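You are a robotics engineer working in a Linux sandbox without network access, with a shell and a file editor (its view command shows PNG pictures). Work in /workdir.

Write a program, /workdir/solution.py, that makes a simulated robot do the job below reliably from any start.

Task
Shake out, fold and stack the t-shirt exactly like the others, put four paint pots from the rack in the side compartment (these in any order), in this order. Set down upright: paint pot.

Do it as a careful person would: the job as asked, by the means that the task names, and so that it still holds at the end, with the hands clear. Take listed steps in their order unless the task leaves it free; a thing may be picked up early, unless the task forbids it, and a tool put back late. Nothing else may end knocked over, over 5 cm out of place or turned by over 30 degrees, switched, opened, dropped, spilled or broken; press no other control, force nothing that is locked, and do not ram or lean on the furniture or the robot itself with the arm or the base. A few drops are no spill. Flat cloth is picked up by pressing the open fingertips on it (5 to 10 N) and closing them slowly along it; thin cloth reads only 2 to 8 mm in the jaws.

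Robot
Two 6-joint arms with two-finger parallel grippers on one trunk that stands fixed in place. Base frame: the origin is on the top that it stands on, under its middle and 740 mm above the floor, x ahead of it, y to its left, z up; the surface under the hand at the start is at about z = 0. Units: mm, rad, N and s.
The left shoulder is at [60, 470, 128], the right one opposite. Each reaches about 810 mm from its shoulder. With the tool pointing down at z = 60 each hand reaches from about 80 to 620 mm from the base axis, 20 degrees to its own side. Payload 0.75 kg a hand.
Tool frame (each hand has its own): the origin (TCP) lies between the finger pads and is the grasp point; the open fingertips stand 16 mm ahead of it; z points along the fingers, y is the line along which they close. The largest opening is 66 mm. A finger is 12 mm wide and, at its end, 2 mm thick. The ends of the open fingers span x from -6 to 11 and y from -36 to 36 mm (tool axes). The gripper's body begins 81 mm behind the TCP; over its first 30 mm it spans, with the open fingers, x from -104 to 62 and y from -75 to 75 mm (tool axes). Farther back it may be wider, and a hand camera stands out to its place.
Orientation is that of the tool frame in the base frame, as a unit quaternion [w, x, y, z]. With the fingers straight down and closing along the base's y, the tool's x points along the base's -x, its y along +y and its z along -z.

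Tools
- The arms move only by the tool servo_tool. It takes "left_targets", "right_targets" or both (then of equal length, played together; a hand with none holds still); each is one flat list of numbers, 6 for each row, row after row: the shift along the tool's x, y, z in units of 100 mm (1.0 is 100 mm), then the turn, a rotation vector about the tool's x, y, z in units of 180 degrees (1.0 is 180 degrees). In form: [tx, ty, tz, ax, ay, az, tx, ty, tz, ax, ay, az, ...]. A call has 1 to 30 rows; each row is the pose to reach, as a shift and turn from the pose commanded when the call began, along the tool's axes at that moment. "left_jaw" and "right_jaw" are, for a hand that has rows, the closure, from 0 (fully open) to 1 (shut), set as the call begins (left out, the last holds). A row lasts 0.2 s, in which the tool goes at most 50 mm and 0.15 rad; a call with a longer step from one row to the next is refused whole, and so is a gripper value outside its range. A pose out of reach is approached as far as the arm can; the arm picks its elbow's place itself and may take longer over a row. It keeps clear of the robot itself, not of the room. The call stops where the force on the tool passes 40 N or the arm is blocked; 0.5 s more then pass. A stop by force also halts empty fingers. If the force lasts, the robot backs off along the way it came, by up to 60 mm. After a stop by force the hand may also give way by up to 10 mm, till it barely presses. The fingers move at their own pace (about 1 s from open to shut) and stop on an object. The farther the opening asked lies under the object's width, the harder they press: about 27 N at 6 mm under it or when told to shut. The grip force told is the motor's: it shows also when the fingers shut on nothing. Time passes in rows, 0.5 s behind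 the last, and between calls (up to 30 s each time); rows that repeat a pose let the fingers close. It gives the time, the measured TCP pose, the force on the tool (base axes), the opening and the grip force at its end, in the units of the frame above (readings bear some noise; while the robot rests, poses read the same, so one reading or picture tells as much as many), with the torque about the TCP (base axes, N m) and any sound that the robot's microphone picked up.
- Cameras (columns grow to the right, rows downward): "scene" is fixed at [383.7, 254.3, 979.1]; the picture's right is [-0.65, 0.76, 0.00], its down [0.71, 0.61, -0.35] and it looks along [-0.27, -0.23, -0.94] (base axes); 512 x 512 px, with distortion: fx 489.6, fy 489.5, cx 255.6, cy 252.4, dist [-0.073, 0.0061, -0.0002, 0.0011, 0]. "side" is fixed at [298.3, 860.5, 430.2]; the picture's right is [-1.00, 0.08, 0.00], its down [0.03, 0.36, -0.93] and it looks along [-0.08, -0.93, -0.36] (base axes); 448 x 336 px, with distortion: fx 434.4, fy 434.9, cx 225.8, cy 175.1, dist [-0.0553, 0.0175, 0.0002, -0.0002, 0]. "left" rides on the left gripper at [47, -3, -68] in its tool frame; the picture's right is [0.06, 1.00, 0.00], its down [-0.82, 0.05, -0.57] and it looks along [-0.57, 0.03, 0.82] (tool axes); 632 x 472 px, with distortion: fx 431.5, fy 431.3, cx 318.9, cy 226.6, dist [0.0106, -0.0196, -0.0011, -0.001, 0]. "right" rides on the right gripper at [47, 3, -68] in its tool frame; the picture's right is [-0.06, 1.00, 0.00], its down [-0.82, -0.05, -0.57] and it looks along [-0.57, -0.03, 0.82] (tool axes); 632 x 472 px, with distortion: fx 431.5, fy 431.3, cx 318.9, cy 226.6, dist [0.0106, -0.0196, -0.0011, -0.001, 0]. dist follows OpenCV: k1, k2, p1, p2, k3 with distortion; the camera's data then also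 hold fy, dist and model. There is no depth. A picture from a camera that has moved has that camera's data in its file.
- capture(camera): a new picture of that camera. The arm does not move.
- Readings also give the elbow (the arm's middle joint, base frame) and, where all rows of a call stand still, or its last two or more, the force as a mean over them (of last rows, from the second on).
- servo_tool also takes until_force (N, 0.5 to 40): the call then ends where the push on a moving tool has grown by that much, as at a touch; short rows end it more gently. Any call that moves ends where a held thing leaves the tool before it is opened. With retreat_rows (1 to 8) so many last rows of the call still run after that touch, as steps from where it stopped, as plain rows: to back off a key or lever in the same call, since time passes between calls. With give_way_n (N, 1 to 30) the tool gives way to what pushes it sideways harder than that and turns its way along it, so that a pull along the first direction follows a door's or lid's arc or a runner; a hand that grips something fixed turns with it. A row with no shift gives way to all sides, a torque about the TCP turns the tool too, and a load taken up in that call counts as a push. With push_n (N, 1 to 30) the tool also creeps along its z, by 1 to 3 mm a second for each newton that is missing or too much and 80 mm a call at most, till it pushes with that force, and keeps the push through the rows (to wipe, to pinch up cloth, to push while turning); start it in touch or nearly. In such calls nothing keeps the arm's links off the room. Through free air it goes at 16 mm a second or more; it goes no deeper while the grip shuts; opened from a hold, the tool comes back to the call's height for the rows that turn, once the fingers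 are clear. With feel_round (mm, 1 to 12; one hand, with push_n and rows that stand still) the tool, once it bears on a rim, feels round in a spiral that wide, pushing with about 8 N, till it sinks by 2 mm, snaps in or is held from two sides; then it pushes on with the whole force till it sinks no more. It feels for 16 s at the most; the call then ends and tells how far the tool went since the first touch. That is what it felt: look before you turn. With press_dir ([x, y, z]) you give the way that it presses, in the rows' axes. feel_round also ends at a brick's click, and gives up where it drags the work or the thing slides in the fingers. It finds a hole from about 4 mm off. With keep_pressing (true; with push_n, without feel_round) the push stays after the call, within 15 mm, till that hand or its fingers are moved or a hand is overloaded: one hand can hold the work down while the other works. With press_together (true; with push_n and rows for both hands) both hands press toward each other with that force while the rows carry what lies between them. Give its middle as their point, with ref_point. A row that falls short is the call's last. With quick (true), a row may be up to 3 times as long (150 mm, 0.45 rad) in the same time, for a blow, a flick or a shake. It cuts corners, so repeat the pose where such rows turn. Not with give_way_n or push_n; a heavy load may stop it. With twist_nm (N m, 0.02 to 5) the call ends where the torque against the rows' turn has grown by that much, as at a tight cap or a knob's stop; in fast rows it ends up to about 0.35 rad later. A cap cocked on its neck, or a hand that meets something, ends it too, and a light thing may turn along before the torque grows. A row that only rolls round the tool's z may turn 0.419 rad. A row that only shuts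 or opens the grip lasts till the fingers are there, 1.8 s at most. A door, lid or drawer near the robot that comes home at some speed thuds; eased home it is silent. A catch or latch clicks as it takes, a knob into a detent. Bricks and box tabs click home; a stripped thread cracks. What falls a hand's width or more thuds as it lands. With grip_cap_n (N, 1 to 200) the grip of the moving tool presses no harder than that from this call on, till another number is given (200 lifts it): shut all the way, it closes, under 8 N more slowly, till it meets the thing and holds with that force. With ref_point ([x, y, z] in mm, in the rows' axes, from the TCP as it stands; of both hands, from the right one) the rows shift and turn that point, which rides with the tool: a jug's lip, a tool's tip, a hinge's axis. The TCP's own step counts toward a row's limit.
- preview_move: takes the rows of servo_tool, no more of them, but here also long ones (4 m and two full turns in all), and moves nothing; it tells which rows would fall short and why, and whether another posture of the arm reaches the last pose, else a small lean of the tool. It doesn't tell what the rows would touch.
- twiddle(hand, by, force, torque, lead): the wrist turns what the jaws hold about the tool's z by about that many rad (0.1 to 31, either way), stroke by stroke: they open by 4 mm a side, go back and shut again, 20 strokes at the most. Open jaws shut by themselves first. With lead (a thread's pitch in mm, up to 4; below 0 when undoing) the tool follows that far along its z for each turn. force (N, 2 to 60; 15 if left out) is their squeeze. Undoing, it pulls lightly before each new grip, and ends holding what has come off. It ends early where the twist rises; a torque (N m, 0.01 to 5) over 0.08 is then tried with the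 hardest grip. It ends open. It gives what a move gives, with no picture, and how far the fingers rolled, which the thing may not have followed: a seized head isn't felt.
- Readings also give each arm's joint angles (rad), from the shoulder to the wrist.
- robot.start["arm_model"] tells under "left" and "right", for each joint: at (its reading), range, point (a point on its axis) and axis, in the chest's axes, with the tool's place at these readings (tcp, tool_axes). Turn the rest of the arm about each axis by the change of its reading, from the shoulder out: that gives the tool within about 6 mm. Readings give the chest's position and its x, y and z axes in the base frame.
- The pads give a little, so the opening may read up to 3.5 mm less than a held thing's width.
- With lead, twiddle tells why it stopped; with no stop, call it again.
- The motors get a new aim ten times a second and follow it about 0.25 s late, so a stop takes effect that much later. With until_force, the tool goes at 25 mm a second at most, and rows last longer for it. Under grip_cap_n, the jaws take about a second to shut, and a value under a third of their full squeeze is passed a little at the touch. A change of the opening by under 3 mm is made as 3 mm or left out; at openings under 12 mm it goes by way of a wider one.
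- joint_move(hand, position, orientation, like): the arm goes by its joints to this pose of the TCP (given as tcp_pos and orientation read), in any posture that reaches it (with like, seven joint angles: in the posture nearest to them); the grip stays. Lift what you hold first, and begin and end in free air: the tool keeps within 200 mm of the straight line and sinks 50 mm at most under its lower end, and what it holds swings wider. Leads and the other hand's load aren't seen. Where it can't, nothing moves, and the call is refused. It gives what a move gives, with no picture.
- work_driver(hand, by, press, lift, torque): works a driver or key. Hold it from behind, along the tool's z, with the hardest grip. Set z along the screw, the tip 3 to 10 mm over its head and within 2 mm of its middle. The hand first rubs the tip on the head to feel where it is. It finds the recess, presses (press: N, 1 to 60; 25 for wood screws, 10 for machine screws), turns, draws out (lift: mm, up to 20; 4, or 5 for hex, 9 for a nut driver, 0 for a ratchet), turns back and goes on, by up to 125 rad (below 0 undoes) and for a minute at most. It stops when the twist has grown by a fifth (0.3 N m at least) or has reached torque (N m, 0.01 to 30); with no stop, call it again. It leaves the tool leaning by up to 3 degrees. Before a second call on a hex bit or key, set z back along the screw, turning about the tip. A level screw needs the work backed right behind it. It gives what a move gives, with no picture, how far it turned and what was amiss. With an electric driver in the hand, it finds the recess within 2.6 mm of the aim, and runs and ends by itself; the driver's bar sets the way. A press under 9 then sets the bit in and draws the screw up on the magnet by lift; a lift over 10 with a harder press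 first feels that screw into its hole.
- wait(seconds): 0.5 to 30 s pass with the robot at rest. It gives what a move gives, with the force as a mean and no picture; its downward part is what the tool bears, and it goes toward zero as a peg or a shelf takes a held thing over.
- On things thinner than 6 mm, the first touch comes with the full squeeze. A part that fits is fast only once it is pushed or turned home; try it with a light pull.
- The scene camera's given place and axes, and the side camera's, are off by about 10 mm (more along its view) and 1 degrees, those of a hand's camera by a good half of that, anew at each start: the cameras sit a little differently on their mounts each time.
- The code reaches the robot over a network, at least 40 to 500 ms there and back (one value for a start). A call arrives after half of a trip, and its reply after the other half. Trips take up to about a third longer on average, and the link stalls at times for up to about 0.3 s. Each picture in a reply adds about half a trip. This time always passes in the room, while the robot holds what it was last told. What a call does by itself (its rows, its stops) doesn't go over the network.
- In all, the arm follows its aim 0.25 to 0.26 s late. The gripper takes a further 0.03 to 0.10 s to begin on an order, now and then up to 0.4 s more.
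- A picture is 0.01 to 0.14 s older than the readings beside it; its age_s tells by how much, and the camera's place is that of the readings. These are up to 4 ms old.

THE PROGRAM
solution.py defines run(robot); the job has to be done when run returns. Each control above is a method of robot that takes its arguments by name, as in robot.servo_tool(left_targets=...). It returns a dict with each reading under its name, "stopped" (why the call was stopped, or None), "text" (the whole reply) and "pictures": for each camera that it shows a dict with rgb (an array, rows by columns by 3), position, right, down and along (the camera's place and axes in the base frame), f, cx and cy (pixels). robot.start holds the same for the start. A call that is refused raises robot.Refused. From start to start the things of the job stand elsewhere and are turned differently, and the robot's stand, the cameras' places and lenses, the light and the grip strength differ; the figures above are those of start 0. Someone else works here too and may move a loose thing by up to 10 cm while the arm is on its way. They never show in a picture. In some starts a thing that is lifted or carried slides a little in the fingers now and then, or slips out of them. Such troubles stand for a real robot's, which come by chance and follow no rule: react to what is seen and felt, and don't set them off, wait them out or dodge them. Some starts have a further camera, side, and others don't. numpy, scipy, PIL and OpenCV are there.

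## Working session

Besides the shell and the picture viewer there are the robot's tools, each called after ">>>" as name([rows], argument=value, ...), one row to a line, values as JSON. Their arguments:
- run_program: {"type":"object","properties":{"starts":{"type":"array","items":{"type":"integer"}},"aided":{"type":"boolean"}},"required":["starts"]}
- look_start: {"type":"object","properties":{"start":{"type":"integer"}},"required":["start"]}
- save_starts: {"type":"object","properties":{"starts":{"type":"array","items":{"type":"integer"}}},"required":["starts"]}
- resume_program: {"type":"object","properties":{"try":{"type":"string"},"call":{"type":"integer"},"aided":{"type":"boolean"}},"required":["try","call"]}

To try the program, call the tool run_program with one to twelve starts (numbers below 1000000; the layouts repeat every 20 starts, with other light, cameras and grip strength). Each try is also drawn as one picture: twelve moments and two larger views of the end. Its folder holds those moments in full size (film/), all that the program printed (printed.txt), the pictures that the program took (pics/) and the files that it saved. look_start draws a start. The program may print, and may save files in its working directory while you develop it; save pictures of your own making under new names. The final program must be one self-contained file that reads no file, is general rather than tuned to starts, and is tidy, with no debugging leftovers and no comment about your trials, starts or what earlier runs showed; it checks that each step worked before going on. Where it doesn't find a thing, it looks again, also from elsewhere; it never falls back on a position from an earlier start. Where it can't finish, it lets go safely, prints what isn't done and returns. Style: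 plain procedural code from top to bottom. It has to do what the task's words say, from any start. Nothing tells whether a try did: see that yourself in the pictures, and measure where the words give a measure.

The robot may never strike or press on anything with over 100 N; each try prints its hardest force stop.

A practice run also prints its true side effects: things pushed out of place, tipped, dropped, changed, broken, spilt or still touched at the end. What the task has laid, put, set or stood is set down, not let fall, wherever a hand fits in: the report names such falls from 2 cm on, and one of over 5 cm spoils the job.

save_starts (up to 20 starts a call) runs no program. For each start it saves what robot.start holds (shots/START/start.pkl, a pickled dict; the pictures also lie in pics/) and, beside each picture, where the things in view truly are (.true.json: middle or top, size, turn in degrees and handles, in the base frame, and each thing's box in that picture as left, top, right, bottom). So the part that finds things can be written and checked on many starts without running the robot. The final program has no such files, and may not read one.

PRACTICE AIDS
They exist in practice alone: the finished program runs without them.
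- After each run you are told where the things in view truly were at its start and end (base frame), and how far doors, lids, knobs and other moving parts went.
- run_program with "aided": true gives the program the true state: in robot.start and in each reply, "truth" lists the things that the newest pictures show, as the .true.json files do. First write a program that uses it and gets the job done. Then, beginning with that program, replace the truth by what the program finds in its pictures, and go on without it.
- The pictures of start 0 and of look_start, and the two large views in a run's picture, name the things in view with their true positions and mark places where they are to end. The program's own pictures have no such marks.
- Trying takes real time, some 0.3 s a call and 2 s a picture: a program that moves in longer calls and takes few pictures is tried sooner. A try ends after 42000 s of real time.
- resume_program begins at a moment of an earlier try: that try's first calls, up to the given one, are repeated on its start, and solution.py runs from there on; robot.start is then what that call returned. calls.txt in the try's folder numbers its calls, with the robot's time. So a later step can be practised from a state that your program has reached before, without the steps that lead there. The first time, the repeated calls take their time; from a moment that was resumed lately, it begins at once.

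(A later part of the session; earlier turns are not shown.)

```bash
cd /workdir && cat parts/f_cloth.py parts/g_spread.py
```

```text
# ---------------------------------------------------------------- handling cloth

def survey():
    """Parks the hands and looks at the shirt on the table."""
    park()
    mask, known, face_up = combine(look("scene"), look("left"))
    state["bare"] = known & ~mask
    return mask, known, face_up


def cloth_on_table():
    """The cells where the scene camera sees cloth beside the box just now."""
    scene = look("scene")
    return ndimage.binary_opening((from_above(scene, classify(scene)) > 0.5) & (GRID[..., 1] > 0), iterations=2)


def check_unmoved():
    """Makes sure that no cloth lies where the last survey saw none."""
    if "bare" in state:
        new = area(ndimage.binary_opening(state.pop("bare") & cloth_on_table(), iterations=4))
        log('   changed', new)  # DBG
        if new > 3000:
            raise Setback("the shirt has been moved")


def can_pinch(hand, points):
    distance = np.linalg.norm(points - SHOULDER[hand][:2], axis=-1)
    return (distance > 140) & (distance < 745) & (points[..., 0] < TABLE_EDGE - 22) & (points[..., 0] > 22)


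def reachable_spot(hand, mask, spot, tolerance=35):
    """The spot, or a place on the cloth near it if the hand cannot pinch there; None if there is none."""
    if can_pinch(hand, spot):
        return spot
    distance = np.linalg.norm(GRID - spot, axis=-1)
    good = (CELL * ndimage.distance_transform_edt(mask) >= 10) & can_pinch(hand, GRID) & (distance < tolerance)
    return GRID[good][np.argmin(distance[good])] if good.any() else None


def inside_tip(mask, tip, inset=17):
    cells = GRID[mask]
    return tip + inset * unit(cells[np.linalg.norm(cells - tip, axis=1) < 45].mean(0) - tip)


def corner_spot(mask, frame, point, outward):
    """A place to pinch just inside the silhouette's corner, near a point of the shirt's frame."""
    cells = GRID[mask]
    distance = np.linalg.norm(cells - placed(frame, point), axis=1)
    cells = cells[distance < max(55, distance.min() + 25)]
    return inside_tip(mask, cells[np.argmax(local(frame, cells) @ outward)], 19)


def aimed(hand, spot, yaw=None):
    """A pinch at a spot; a hand that has to tilt far keeps its yaw outward, so that both fingers touch."""
    outward = azimuth(hand, spot)
    if yaw is None:
        return (*spot, outward, 0)
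    freedom = np.interp(radius(hand, spot), [180, 220, 570, 650], [10, 90, 90, 0])
    return (*spot, outward + np.clip(wrap(yaw - outward, 180), -freedom, freedom), 0)


def pinch(spots, width=38, height=0.0):
    """Presses the open fingertips on the cloth at each (x, y, yaw, lean) and closes them."""
    places = {}
    for hand, (x, y, yaw, lean) in spots.items():
        turn = pose(hand, np.array([x, y, height + 18, yaw, lean]))[1]
        places[hand] = np.array([x, y, height + 3 + 8 * abs(turn[2, 0])]) - turn @ [2.5, 0, 16]
    go({hand: [(*place[:2], max(state["goal"][hand][2], place[2] + 70), *spots[hand][2:]),
               place + [0, 0, 70], place + [0, 0, 22]] for hand, place in places.items()}, dict.fromkeys(spots, width))
    check_unmoved()
    for _ in range(2):
        press(places)
        grip(dict.fromkeys(places, 0))
        places = {hand: place for hand, place in places.items() if not holds_cloth(hand)}
        if not places:
            return
        log('   MISSED', list(places))  # DBG
        go({hand: [place + [0, 0, 45]] for hand, place in places.items()})
        grip(dict.fromkeys(places, width + 14))
        go({hand: [place + [0, 0, 22]] for hand, place in places.items()})
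    raise Setback("the fingers did not catch the cloth")


def check_held(*hands):
    if not all(holds_cloth(hand) for hand in hands):
        raise Setback("the shirt slipped from the fingers")


def shake(*hands, depth=80):
    strokes = [depth, 0, depth, 0, 0]
    play({hand: [(state["command"][hand][0] - [0, 0, stroke], state["command"][hand][1]) for stroke in strokes]
          for hand in hands}, quick=True)
    check_held(*hands)


def let_go(*hands, brush=(0, 0)):
    """Opens the hands and draws them back, after brushing the pinched tuft flat if asked to."""
    [look(h) for h in hands if state.get('pics')]  # DBG
    grip(dict.fromkeys(hands, 42))
    [look(h) for h in hands if state.get('pics')]  # DBG
    ways = {}
    for hand in hands:
        place = state["goal"][hand][:3] + np.r_[brush, 0]
        back = place - 35 * state["command"][hand][1][:, 2]
        ways[hand] = [place, back + [0, 0, 15], back + [0, 0, 110]]
    go(ways)


def hold_line():
    """The heading, the distance and the downward slope from the right hand to the left one."""
    line = state["goal"]["left"][:3] - state["goal"]["right"][:3]
    span = np.linalg.norm(line)
    return 90 + wrap(heading(line) - 90), span, -np.degrees(np.arcsin(line[2] / span))


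def carry(*stations, step=48):
    """Moves both hands as one. A station is the right hand's x, y, z and the hold line; its slope may be left out."""
    now = np.r_[state["goal"]["right"][:3], hold_line()]
    spin = {hand: state["goal"][hand][3] - now[3] for hand in HANDS}
    ways = {hand: [] for hand in HANDS}
    for station in stations:
        station = np.r_[station, 0.0][:6]
        turning = np.abs(station - now)[[3, 5]].max()
        for x, y, z, angle, span, slope in np.linspace(now, station, 2 + int(turning / 15))[1:]:
            level, drop = span * toward(slope)
            for hand, place in (("right", (x, y, z)), ("left", (*([x, y] + level * toward(angle)), z - drop))):
                outward = azimuth(hand, place)
                ways[hand].append((*place, np.clip(spin[hand] + angle, outward - 140, outward + 140)))
        now = station
    go(ways, step=step)
    check_held(*HANDS)


HANG = {"left": (215, 130, 640, -20, 0), "right": (260, 130, 590, 60, 0)}
TRAIL = {"left": [(215, 130, 560), (330, 670, 45)], "right": [(270, 165, 480), (290, 215, 50)]}


def withdraw(hand):
    """Opens a hand, lifts it and parks it."""
    x, y, z = state["goal"][hand][:3]
    grip({hand: 50})
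    if z < 170:
        back = np.array([x, y]) - 40 * toward(azimuth(hand, (x, y))) * (radius(hand, (x, y)) > 600)
        go({hand: [(*back, z + 110)]})
    go({hand: [PARK[hand]]})
    jump(hand, PARK[hand])


def recover():
    """After a setback: lays down on the free table whatever cloth is still held, and parks both hands."""
    for _ in range(4):
        try:
            holders = [hand for hand in HANDS if holds_cloth(hand)]
            aloft = [hand for hand in holders if tcp(hand)[2] > 75 or tcp(hand)[1] < 50]
            keeper = aloft[0] if aloft else None
            for hand in HANDS:
                if hand != keeper:
                    withdraw(hand)
            if keeper:
                x, y, z = state["goal"][keeper][:3]
                inward = SHOULDER[keeper][:2] + toward(azimuth(keeper, (x, y))) * np.clip(radius(keeper, (x, y)), 300, 600)
                go({keeper: [(*inward, max(z, 600)), HANG[keeper], *TRAIL[keeper]]})
                withdraw(keeper)
            return
        except Setback as setback:
            log('  RECOVER', setback)  # DBG
            continue


# ---------------------------------------------------------------- shaking out

WHOLE_SIDES = {"flat": (-1, 1), "by the sleeves": (-1, 1), "by sleeve +1": (-1,), "by sleeve -1": (1,)}


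def recognise(mask, known):
    """The name, fit and frame of the known shape that the silhouette has; the name is None if it has none."""
    if area(mask) < 80000:
        return None, 0.0, None
    fits = {name: match(mask, known, polygon) for name, polygon in SHAPES.items()}
    name = max(fits, key=lambda name: fits[name][0])
    log('   fits', {n: round(f[0], 2) for n, f in fits.items()})  # DBG
    return name if fits[name][0] > 0.8 else None, *fits[name]


def sleeve_spot(mask, frame, side):
    return corner_spot(mask, frame, SLEEVE * [side, 1], [side, -0.3])


def side_spots(mask, frame, side):
    """Where the right hand takes this side's sleeve and the left one its hem; None if they cannot."""
    sleeve = reachable_spot("right", mask, sleeve_spot(mask, frame, side))
    hem = reachable_spot("left", mask, corner_spot(mask, frame, HEM * [side, 1], [side, 1]))
    return None if sleeve is None or hem is None else (sleeve, hem)


def both_sleeves(mask, frame):
    """Pinches for one sleeve in each hand; None if the hands cannot reach them."""
    for side in (-1, 1):
        right = reachable_spot("right", mask, sleeve_spot(mask, frame, side))
        left = reachable_spot("left", mask, sleeve_spot(mask, frame, -side), 90)
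        if right is not None and left is not None:
            return {"right": aimed("right", right), "left": aimed("left", left)}
    return None


def pull_closer(sleeve):
    """The left hand slides a sleeve into the right hand's reach."""
    pinch({"left": aimed("left", sleeve)})
    end = SHOULDER["right"][:2] + 705 * toward(azimuth("right", sleeve))
    go({"left": [(*sleeve, 40), (*end, 40)]}, step=30)
    let_go("left")


def loose_tip(mask, last_hold):
    """The tip to lift next: the one farthest from the last hold, else the one that sticks out most."""
    edge = mask & ~ndimage.binary_erosion(mask)
    if last_hold is None:
        return GRID[edge][np.argmin(ndimage.gaussian_filter(mask * 1.0, 30 / CELL)[edge])]
    return GRID[edge][np.argmax(np.linalg.norm(GRID[edge] - last_hold, axis=1))]


def stretch_and_lay():
    """Pulls the shirt taut between both hands, shakes it and lays it down toward the table's edge."""
    (x, y), (angle, span, _) = state["goal"]["right"][:2], hold_line()
    carry((x, y, 200, angle, span - 10), (150, 75, 420, 84, min(span, 510)))
    pulls = []
    while hold_line()[1] < 525 and (len(pulls) < 2 or pulls[-1] < pulls[0] + 4):
        carry((150, 75, 420, 84, hold_line()[1] + 20))
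        pulls.append(-force("left")[:2] @ toward(84))
    log('   stretch', round(span), round(hold_line()[1]), np.array(pulls))  # DBG
    span = hold_line()[1] - 15
    carry((150, 75, 420, 84, span))
    shake(*HANDS)
    carry((150, 75, 380, 84, span), (520, 68, 42, 94, span), step=42)
    let_go(*HANDS)


def draw_out(mask, last_hold):
    """Shakes the shirt by one tip and trails it over the table; takes its far end too, if that is in reach.

    Returns where it was let go, if it was held by one hand only."""
    spot = reachable_spot("left", mask, inside_tip(mask, loose_tip(mask, last_hold), 14), 500)
    pinch({"left": aimed("left", spot)})
    go({"left": [(*spot, 200), (260, 230, 450), HANG["left"]]})
    shake("left", depth=100)
    go({"left": TRAIL["left"]})
    check_held("left")
    hold, strip = tcp("left")[:2], cloth_on_table()
    if strip.any():
        end = inside_tip(strip, loose_tip(strip, hold), 16)
        log('   far end', end, round(np.linalg.norm(end - hold)), round(radius('right', end)))  # DBG
        if can_pinch("right", end):
            pinch({"right": aimed("right", end)})
            stretch_and_lay()
            return None
    let_go("left")
    return hold


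def lay_by_side(sleeve, hem, slopes=(0,), tilt=11, width=38):
    """Lifts the shirt by a sleeve and the hem below it, shakes it and draws it flat across the table.

    It is shaken at each of the slopes: with the hem hand high the collar falls open, with it low the hem does."""
    pinch({"right": aimed("right", sleeve), "left": aimed("left", hem, heading(hem - sleeve))}, width)
    (x, y), (angle, span, _) = state["goal"]["right"][:2], hold_line()
    log('   side hold', sleeve, hem, round(angle), round(span), 'slopes', slopes, 'tilt', tilt, 'width', width)  # DBG
    span = min(span, 358)
    stations = [(x, y, 150, angle, span)]
    for slope in slopes:
        carry(*stations, (300, 105, min(535, 600 + span * toward(slope)[1]), 80, span, slope))
        shake(*HANDS)
        stations = []
    shift = np.clip(state["wall"] - 40, -5, 12)
    carry((490, shift, 515, 60, span))
    carry((400, 125 + shift, 410, 58, span, tilt - 1), (215, 192 + shift, 265, 66, span, tilt + 1),
          (50, 248 + shift, 36, 62, span), step=42)
    let_go(*HANDS)


def spread_shirt():
    """Works the shirt until it lies flat and face down within reach; returns its silhouette and frame."""
    last_hold = None
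    for _ in range(9):
        mask, known, face_up = survey()
        if area(mask) < 5000:
            raise Setback("the shirt is not in sight")
        name, fit, frame = recognise(mask, known)
        sides = {side: side_spots(mask, frame, side) for side in WHOLE_SIDES.get(name, ())}
        sides = {side: spots for side, spots in sides.items() if spots}
        log('ROUND', name, round(fit, 3), frame, 'area', area(mask), 'print', state['print'], 'sides', sides)  # DBG
        if name == "flat" and fit > 0.92 and not face_up and len(sides) == 2:
            return mask, frame
        try:
            hold, last_hold = last_hold, None
            wanted = [side for side in WHOLE_SIDES.get(name, ()) if name != "flat" or (side > 0) == face_up]
            sleeves = [reachable_spot("left", mask, sleeve_spot(mask, frame, side)) for side in wanted]
            sleeves = [spot for spot in sleeves if spot is not None and 745 < radius("right", spot) < 880]
            if sleeves and not any(side in sides for side in wanted):
                pull_closer(sleeves[0])
            elif sides:
                lay_by_side(*sides[max(sides) if face_up else min(sides)])
            elif name and both_sleeves(mask, frame):
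                pinch(both_sleeves(mask, frame))
                stretch_and_lay()
            else:
                last_hold = draw_out(mask, hold)
        except Setback as setback:
            log('SETBACK', setback)  # DBG
            recover()
    raise Setback("the shirt would not lie flat")
```

```bash
cd /workdir && cat parts/h_fold.py parts/z_run.py o_a.py dbg.py
```

```text
# ---------------------------------------------------------------- folding and stacking

FOLD_LINE = PILE_HALF[0]
SLACK = {"right": 14, "left": 4}


def side_edges(mask, frame, start, end):
    """The silhouette's two edges across the frame, between two places along it."""
    across, along = local(frame, GRID[mask]).T
    bands = [across[np.abs(along - middle) < 5] for middle in np.arange(start, end + 1, 10)]
    if not all(len(band) for band in bands):
        raise Setback("the shirt is not where it was folded")
    return np.median([[band.min(), band.max()] for band in bands], axis=0)


def fold_side(mask, frame, side):
    """Folds one side over the back by its sleeve and hem."""
    spots = side_spots(mask, frame, side)
    if spots is None:
        raise Setback("a side of the shirt is out of reach")
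    spots = dict(zip(("right", "left"), spots))
    log('FOLD', side, {h: local(frame, s) for h, s in spots.items()})  # DBG
    pinch({"right": aimed("right", spots["right"]), "left": aimed("left", spots["left"], frame[2])})
    across, along = axes(frame[2])
    ways = {}
    for hand, spot in spots.items():
        flap = side * local(frame, spot)[0] - FOLD_LINE - SLACK[hand]
        drift = -10 * along * (hand == "right")
        ways[hand] = [(*(spot - side * across * flap * (1 - np.cos(np.pi * share)) + drift * share),
                       24 + 12 * share + 0.8 * flap * np.sin(np.pi * share)) for share in np.linspace(0, 1, 9)[1:]]
    go(ways, step=30)
    check_held(*HANDS)
    let_go(*HANDS, brush=-40 * side * across)


def fold_sides(mask, frame):
    """Folds both sides in and returns the frame of the strip that this leaves."""
    fold_side(mask, frame, 1)
    mask, known, _ = survey()
    outline = traced(OUTLINE)
    frame = refine(mask, known, outline[outline[:, 0] < 70], frame)
    edges = np.array([side_edges(mask, frame, 50, 150), side_edges(mask, frame, 300, 420)])
    log('  one side', frame, edges.ravel())  # DBG
    if np.abs(edges[:, 1] - FOLD_LINE).max() > 45:
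        raise Setback("the first side fold is off")
    fold_side(mask, frame, -1)
    mask, known, _ = survey()
    strip = traced(cut(cut(OUTLINE, np.array([1.0, 0]), FOLD_LINE), np.array([-1.0, 0]), FOLD_LINE))
    frame = refine(mask, known, strip, frame)
    edges = np.array([side_edges(mask, frame, 50, 150), side_edges(mask, frame, 300, 420)])
    log('  strip', frame, edges.ravel())  # DBG
    if np.abs(np.abs(edges) - FOLD_LINE).max() > 45:
        raise Setback("the side folds are off")
    return frame


def stack_shirt(frame, pile):
    """Lifts the strip by its shoulders, lays its lower half on the pile and folds the upper half back over it."""
    right, left = placed(frame, [[-84, 18], [84, 18]])
    pinch({"right": (*right, frame[2] - 90, 20), "left": (*left, frame[2] - 270, 20)}, width=50, height=2)
    (angle, span, _), along = hold_line(), toward(frame[2])
    span += 6
    carry((*(right + 60 * along), 170, angle, span), (*(right + 10 * along), 400, angle, span),
          (*(right - 20 * along), 550, angle, span))

    def station(forward, z):
        return (*placed(pile, [span / 2, forward - PILE_HALF[1]]), z, pile[2] + 90, span)

    carry((330, 60, 550, 45, span), station(80, 550))
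    look('side') if 'side' in state['robot'].start['pictures'] else None  # DBG
    carry(station(80, 508), station(238, 335), station(255, 280), step=30)
    look('side') if 'side' in state['robot'].start['pictures'] else None; look('scene')  # DBG
    carry(*[station(255 - 219 * np.sin(turn), 80 + 200 * np.cos(turn)) for turn in np.linspace(0, np.pi / 2, 7)[1:]], step=30)
    look('side') if 'side' in state['robot'].start['pictures'] else None  # DBG
    let_go(*HANDS, brush=-40 * toward(pile[2]))


# ---------------------------------------------------------------- the job

def prepare(robot):
    state["robot"] = robot
    state["reading"].update(robot.start)
    state["scene_fix"] = calibrate_scene(robot.start["pictures"]["scene"]) if robot.start["clock"] == 0 else calibrate_scene(dbg.first_scene(robot))
    np.save('fix.npy', state["scene_fix"])  # DBG
    for hand in HANDS:
        adopt_reading(hand)
    for hand in HANDS:
        jump(hand, PARK[hand])


def locate_box():
    """The frames of the box and of the pile in it."""
    park()
    scene = look("scene")
    pile = find_pile(scene)
    box = find_box(scene, pile)
    state["wall"] = placed(box, [-BOX_HALF[0], 0])[1]
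    log('BOX', box, 'pile', pile, 'wall', state['wall'])  # DBG
    return box, np.r_[placed(box, PILE_IN_BOX), box[2]]


def run(robot):
    prepare(robot)
    box, pile = locate_box()
    for _ in range(1):
        try:
            stack_shirt(fold_sides(*spread_shirt()), pile)
            park(); look('scene'); go({'right': [(350, -190, 330, 0)]}); look('right'); look('side') if 'side' in robot.start['pictures'] else None  # DBG
            break
        except Setback as setback:
            log('SETBACK', setback)  # DBG
            recover()
    log('missing', move_pots(box, pile))  # DBG
    park()
def run(robot):
    prepare(robot); box, pile = locate_box(); state['pics'] = True
    mask, known, face_up = survey(); name, fit, frame = recognise(mask, known); log('ROUND', name, fit, frame)
    lay_by_side(*side_spots(mask, frame, 1))
    mask, known, face_up = survey(); name, fit, frame = recognise(mask, known); log('ROUND', name, fit, frame)
    if fit > 0.93:
        frame = fold_sides(mask, frame)
"""development logging only"""
import numpy as np, json, os, time, pickle
np.set_printoptions(precision=1,suppress=True,linewidth=200,legacy='1.25')
_LOG=open('log.txt','a'); N=[0]; T=[time.time()]
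def log(*a): _LOG.write(' '.join(str(np.round(x,2)) if isinstance(x,float) else str(x) for x in a)+'\n'); _LOG.flush()
def startno(): return int(os.getcwd().split('start')[-1].split('_')[0])
def runno(): return int(os.path.basename(os.getcwd()).split('_')[0])
def called(state,name,arguments,r):
    N[0]+=1; dt=time.time()-T[0]; T[0]=time.time()
    if name=='capture':
        c=arguments['camera']; t=[x for x in r.get('truth') or [] if 'own_corners' in x]
        log(f'#{N[0]} cap',c,*[f"TRUE {np.int32(x['own_corners']).tolist()} {np.int32(x['neck']).tolist()} {x['lies_open']} {x['top_z']}" for x in t])
        with open('truth.jsonl','a') as f: f.write(json.dumps([c,r.get('truth'),N[0]])+'\n')
        return
    s=f"#{N[0]}[{dt:.0f}s] {name[:5]} t={r['clock']:.1f} {(r['stopped'] or '')[:90]}"
    for h in('left','right'):
        p=np.array(r[h+'_tcp_pos']); s+=f" | {h[0]} {np.round(p).astype(int)} e={np.round(p-state['goal'][h][:3]).astype(int)} F={np.int32(r[h+'_contact_force'])} w={r[h+'_gripper_width']}"
    log(s)
    with open('text.txt','a') as f: f.write(f'#{N[0]} '+r['text']+'\n')
def first_scene(robot):
    if robot.start['clock']==0: return robot.start['pictures']['scene']
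    return pickle.load(open(f'/workdir/shots/{startno()}/start.pkl','rb'))['pictures']['scene']
```

```bash
cd /workdir && cat parts/b_cam.py parts/c_shirt.py
```

```text
# ---------------------------------------------------------------- cameras

CELL = 2.0
GRID = np.stack(np.meshgrid(np.arange(-160, 660, CELL), np.arange(-440, 860, CELL), indexing="ij"), -1)
PLATE_RADIUS, PLATE_TOP = 102.3, 8.0


def at_height(points, z):
    return np.concatenate([points, np.full(np.shape(points)[:-1] + (1,), z)], -1)


def project(camera, points):
    offset = points - camera["position"]
    depth = np.maximum(offset @ camera["along"], 1.0)
    x, y = offset @ camera["right"] / depth, offset @ camera["down"] / depth
    k1, k2, p1, p2, k3 = camera["dist"]
    r2 = np.minimum(x * x + y * y, 1.5)
    gain = 1 + k1 * r2 + k2 * r2 ** 2 + k3 * r2 ** 3
    u = x * gain + 2 * p1 * x * y + p2 * (r2 + 2 * x * x)
    v = y * gain + p1 * (r2 + 2 * y * y) + 2 * p2 * x * y
    return np.stack([camera["f"] * u + camera["cx"], camera["fy"] * v + camera["cy"]], -1)


def unproject(camera, pixels, z):
    matrix = np.array([[camera["f"], 0, camera["cx"]], [0, camera["fy"], camera["cy"]], [0, 0, 1]])
    pixels = np.asarray(pixels, float).reshape(-1, 1, 2)
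    flat = cv2.undistortPoints(pixels, matrix, np.asarray(camera["dist"], float))[:, 0]
    rays = flat[:, :1] * camera["right"] + flat[:, 1:] * camera["down"] + camera["along"]
    return (camera["position"] + rays * (z - camera["position"][2]) / rays[:, 2:])[:, :2]


def corrected(camera, fix):
    """The camera shifted by fix[:3] and turned by the rotation vector fix[3:]."""
    turn = Rotation.from_rotvec(fix[3:]).as_matrix()
    turned = {name: turn @ camera[name] for name in ("right", "down", "along")}
    return {**camera, **turned, "position": camera["position"] + fix[:3]}


def sample(camera, image, points, outside=np.nan):
    pixels = project(camera, points)
    return ndimage.map_coordinates(image, [pixels[..., 1], pixels[..., 0]], order=1, cval=outside)


def on_grid(image, points):
    index = (points - GRID[0, 0]) / CELL
    return ndimage.map_coordinates(image, np.moveaxis(index, -1, 0), order=1, mode="nearest")


def softened(gap, scale):
    """Residuals whose squares make a loss that tolerates outliers."""
    return np.sign(gap) * np.sqrt(np.log1p((gap / scale) ** 2))


def signed_distance(mask):
    return ndimage.distance_transform_edt(~mask) - ndimage.distance_transform_edt(mask)


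def calibrate_scene(camera):
    """The scene camera's mounting error, from the rims of the arms' octagonal base plates."""
    light = np.log(camera["rgb"].astype(float).mean(2) + 10)
    angles = np.radians(np.repeat([-135, -90, -45, 0, 45, 90, 135], 9))
    normal = np.c_[np.cos(angles), np.sin(angles), 0 * angles]
    tangent = np.c_[-np.sin(angles), np.cos(angles), 0 * angles]
    octagon = PLATE_RADIUS * normal + np.tile(np.linspace(-32, 32, 9), 7)[:, None] * tangent
    rims = [octagon + [x, y, PLATE_TOP] for x, y, _ in SHOULDER.values()]
    shifts = np.array([[x, y, 0.0] for x in range(-70, 71, 2) for y in range(-70, 71, 2)])
    scores = []
    for rim in rims:
        at = rim + shifts[:, None]
        step = np.nan_to_num(sample(camera, light, at + 3 * normal) - sample(camera, light, at - 3 * normal))
        scores.append(np.clip(step, -0.5, 0.5).sum(1).reshape(71, 71))
    support = [ndimage.maximum_filter(score, 25) for score in scores]
    guess = np.vstack([rims[k] + shifts[np.argmax(scores[k] + support[1 - k])] for k in (0, 1)])
    rim, normal = np.vstack(rims), np.vstack([normal, normal])
    reach = np.arange(-6, 6.01, 0.25)
    fix = np.zeros(6)
    for scale in (3.0, 1.0, 1.0):
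        seen = corrected(camera, fix)
        level = sample(seen, light, guess[:, None] + reach[:, None] * normal[:, None])
        good = level[:, -1] - level[:, 0] > 0.4
        rise = np.clip(np.diff(np.exp(level[good]), axis=1), 0, None) ** 2
        offset = rise @ (reach[1:] - 0.125) / rise.sum(1)
        pixels = project(seen, guess[good] + offset[:, None] * normal[good])

        def misfit(trial):
            gap = (unproject(corrected(camera, trial), pixels, PLATE_TOP) - rim[good, :2]) * normal[good, :2]
            return np.r_[softened(gap.sum(1), scale), trial[:3] / [8, 8, 14], trial[3:] / np.radians(0.8)]

        fix = least_squares(misfit, fix, x_scale=[10] * 3 + [0.01] * 3).x
        guess = rim
    return fix


# ---------------------------------------------------------------- seeing the shirt

# The flat shirt in its own frame: across, and along from the middle of the neck toward the hem.
HALF = np.array([[174, 455], [180, 175], [216, 175], [273, 83], [57, -13], [30, 0]], float)
OUTLINE = np.vstack([HALF, HALF[::-1] * [-1, 1]])
HEM, SLEEVE = HALF[0], HALF[3]
CLOTH_TOP = 4.0


def is_cloth(rgb):
    red, green, blue = np.moveaxis(cv2.GaussianBlur(rgb, (3, 3), 0.6).astype(float), -1, 0)
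    return (green - red > 0.25 * green + 4) & (blue - red > 0.2 * green) & (green > 0.85 * blue)


def classify(camera):
    """Per pixel: 1 for cloth, 0 where the dark robot hides the table, -1 for the rest."""
    cloth = ndimage.binary_opening(is_cloth(camera["rgb"]))
    light = camera["rgb"].mean(2)
    dark = ndimage.binary_opening((light < 0.5 * np.percentile(light, 70)) & ~cloth, iterations=3)
    return np.where(ndimage.binary_dilation(dark, iterations=3), 0.0, np.where(cloth, 1.0, -1.0))


def from_above(camera, labels):
    return sample(camera, labels, at_height(GRID, CLOTH_TOP), outside=0.0)


def area(mask):
    return mask.sum() * CELL ** 2


def largest(mask):
    parts, count = ndimage.label(mask)
    return parts == 1 + np.argmax(np.bincount(parts.ravel(), minlength=count + 2)[1:])


def silhouette(view):
    """The loose shirt's cells in a view from above, with its print filled in."""
    cloth = (view > 0.02) & (GRID[..., 1] > -20)
    return largest(ndimage.binary_fill_holes(ndimage.binary_closing(cloth, iterations=3)))


def rim_of(mask, known):
    """Points on the mask's edge, where that edge is really seen."""
    edge = mask & ~ndimage.binary_erosion(mask)
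    return GRID[edge & ndimage.binary_erosion(known, iterations=4)]


def register(camera, labels, rim):
    """A hand camera corrected so that it sees the shirt's edge where the scene camera does."""
    if len(rim) < 60:
        return camera
    points = at_height(rim[::3], CLOTH_TOP)
    distance = signed_distance(ndimage.binary_fill_holes(labels > 0))
    hidden = ndimage.binary_dilation(labels == 0, iterations=3).astype(float)

    def gaps(fix):
        trial = corrected(camera, fix)
        unseen = sample(trial, hidden, points, outside=1.0) > 0.5
        return np.where(unseen, 8.0, sample(trial, distance, points, outside=0.0))

    def misfit(fix, scale):
        return np.r_[0.3 * softened(gaps(fix), scale), fix[:3] / 7, fix[3:] / np.radians(3)]

    turns = np.radians(np.arange(-6, 6.1, 1.5))
    fix = min((np.r_[0, 0, 0, a, b, c] for a in turns for b in turns for c in turns),
              key=lambda trial: np.sum(misfit(trial, 10) ** 2))
    for scale in (6, 2):
        fix = least_squares(misfit, fix, x_scale=[10] * 3 + [0.01] * 3, args=(scale,)).x
    state["last_fix"] = fix  # DBG
    return corrected(camera, fix)


def combine(scene, hand):
    """From two cameras: the shirt's cells, the cells seen at all, and whether the print shows."""
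    view = from_above(scene, classify(scene))
    known = ndimage.binary_erosion(ndimage.binary_closing(view != 0), iterations=2)
    labels = classify(hand)
    other = from_above(register(hand, labels, rim_of(silhouette(view), known)), labels)
    both = np.where(known, view, other)
    mask = silhouette(both)
    state["print"] = area(mask & (both < -0.5))  # DBG
    return mask, known | ndimage.binary_closing(other != 0), area(mask & (both < -0.5)) > 2000


def cut(polygon, normal, limit):
    """The polygon without what lies farther than limit along normal."""
    kept = []
    for a, b in zip(polygon, np.roll(polygon, -1, axis=0)):
        over_a, over_b = a @ normal - limit, b @ normal - limit
        if over_a <= 0:
            kept.append(a)
        if over_a * over_b < 0:
            kept.append(a + (b - a) * over_a / (over_a - over_b))
    return np.array(kept)


def filled(polygon, shape):
    """A mask of a polygon given in cell units."""
    corners = np.round(16 * polygon[:, ::-1]).astype(np.int32)
    return cv2.fillPoly(np.zeros(shape, np.uint8), [corners], 1, shift=4) > 0


def traced(polygon):
    """Evenly spaced points round a polygon."""
    closed = np.vstack([polygon, polygon[0]])
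    length = np.r_[0, np.cumsum(np.linalg.norm(np.diff(closed, axis=0), axis=1))]
    steps = np.arange(0, length[-1], 8)
    return np.c_[np.interp(steps, length, closed[:, 0]), np.interp(steps, length, closed[:, 1])]


def refine(mask, known, points, frame):
    """The frame near the given one that lays the points best on the silhouette's edge."""
    distance = CELL * signed_distance(mask)
    points = points[on_grid(known.astype(float), placed(frame, points)) > 0.5]
    for scale in (12, 4):
        frame = least_squares(lambda trial: softened(on_grid(distance, placed(trial, points)), scale),
                              frame, x_scale=[4, 4, 1]).x
    return frame


def match(mask, known, polygon):
    """How well a polygon can cover the silhouette (overlap over union), and its frame."""
    size, half = 4 * CELL, 48
    coarse = np.pad(np.where(mask, 1.0, -1.0 * known)[::4, ::4], half, constant_values=-1).astype(np.float32)
    middle = (polygon.min(0) + polygon.max(0)) / 2
    best = (-np.inf, None)
    for angle in range(0, 360, 5):
        kernel = filled((polygon - middle) @ axes(angle) / size + half, (2 * half + 1,) * 2)
        _, score, _, (column, row) = cv2.minMaxLoc(cv2.matchTemplate(coarse, kernel.astype(np.float32), cv2.TM_CCORR))
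        if score > best[0]:
            best = (score, np.r_[GRID[4 * row, 4 * column] - middle @ axes(angle), angle])
    frame = refine(mask, known, traced(polygon), best[1])
    model = filled((placed(frame, polygon) - GRID[0, 0]) / CELL, mask.shape)
    return (model & mask).sum() / max((mask | (model & known)).sum(), 1), frame


DIAGONAL = np.array([0.640, 0.769])
SHAPES = {
    "flat": OUTLINE,
    "by the sleeves": cut(OUTLINE, np.array([0.0, -1.0]), -105),
    "by sleeve +1": cut(OUTLINE, DIAGONAL, 225),
    "by sleeve -1": cut(OUTLINE, DIAGONAL * [-1, 1], 225),
}
```

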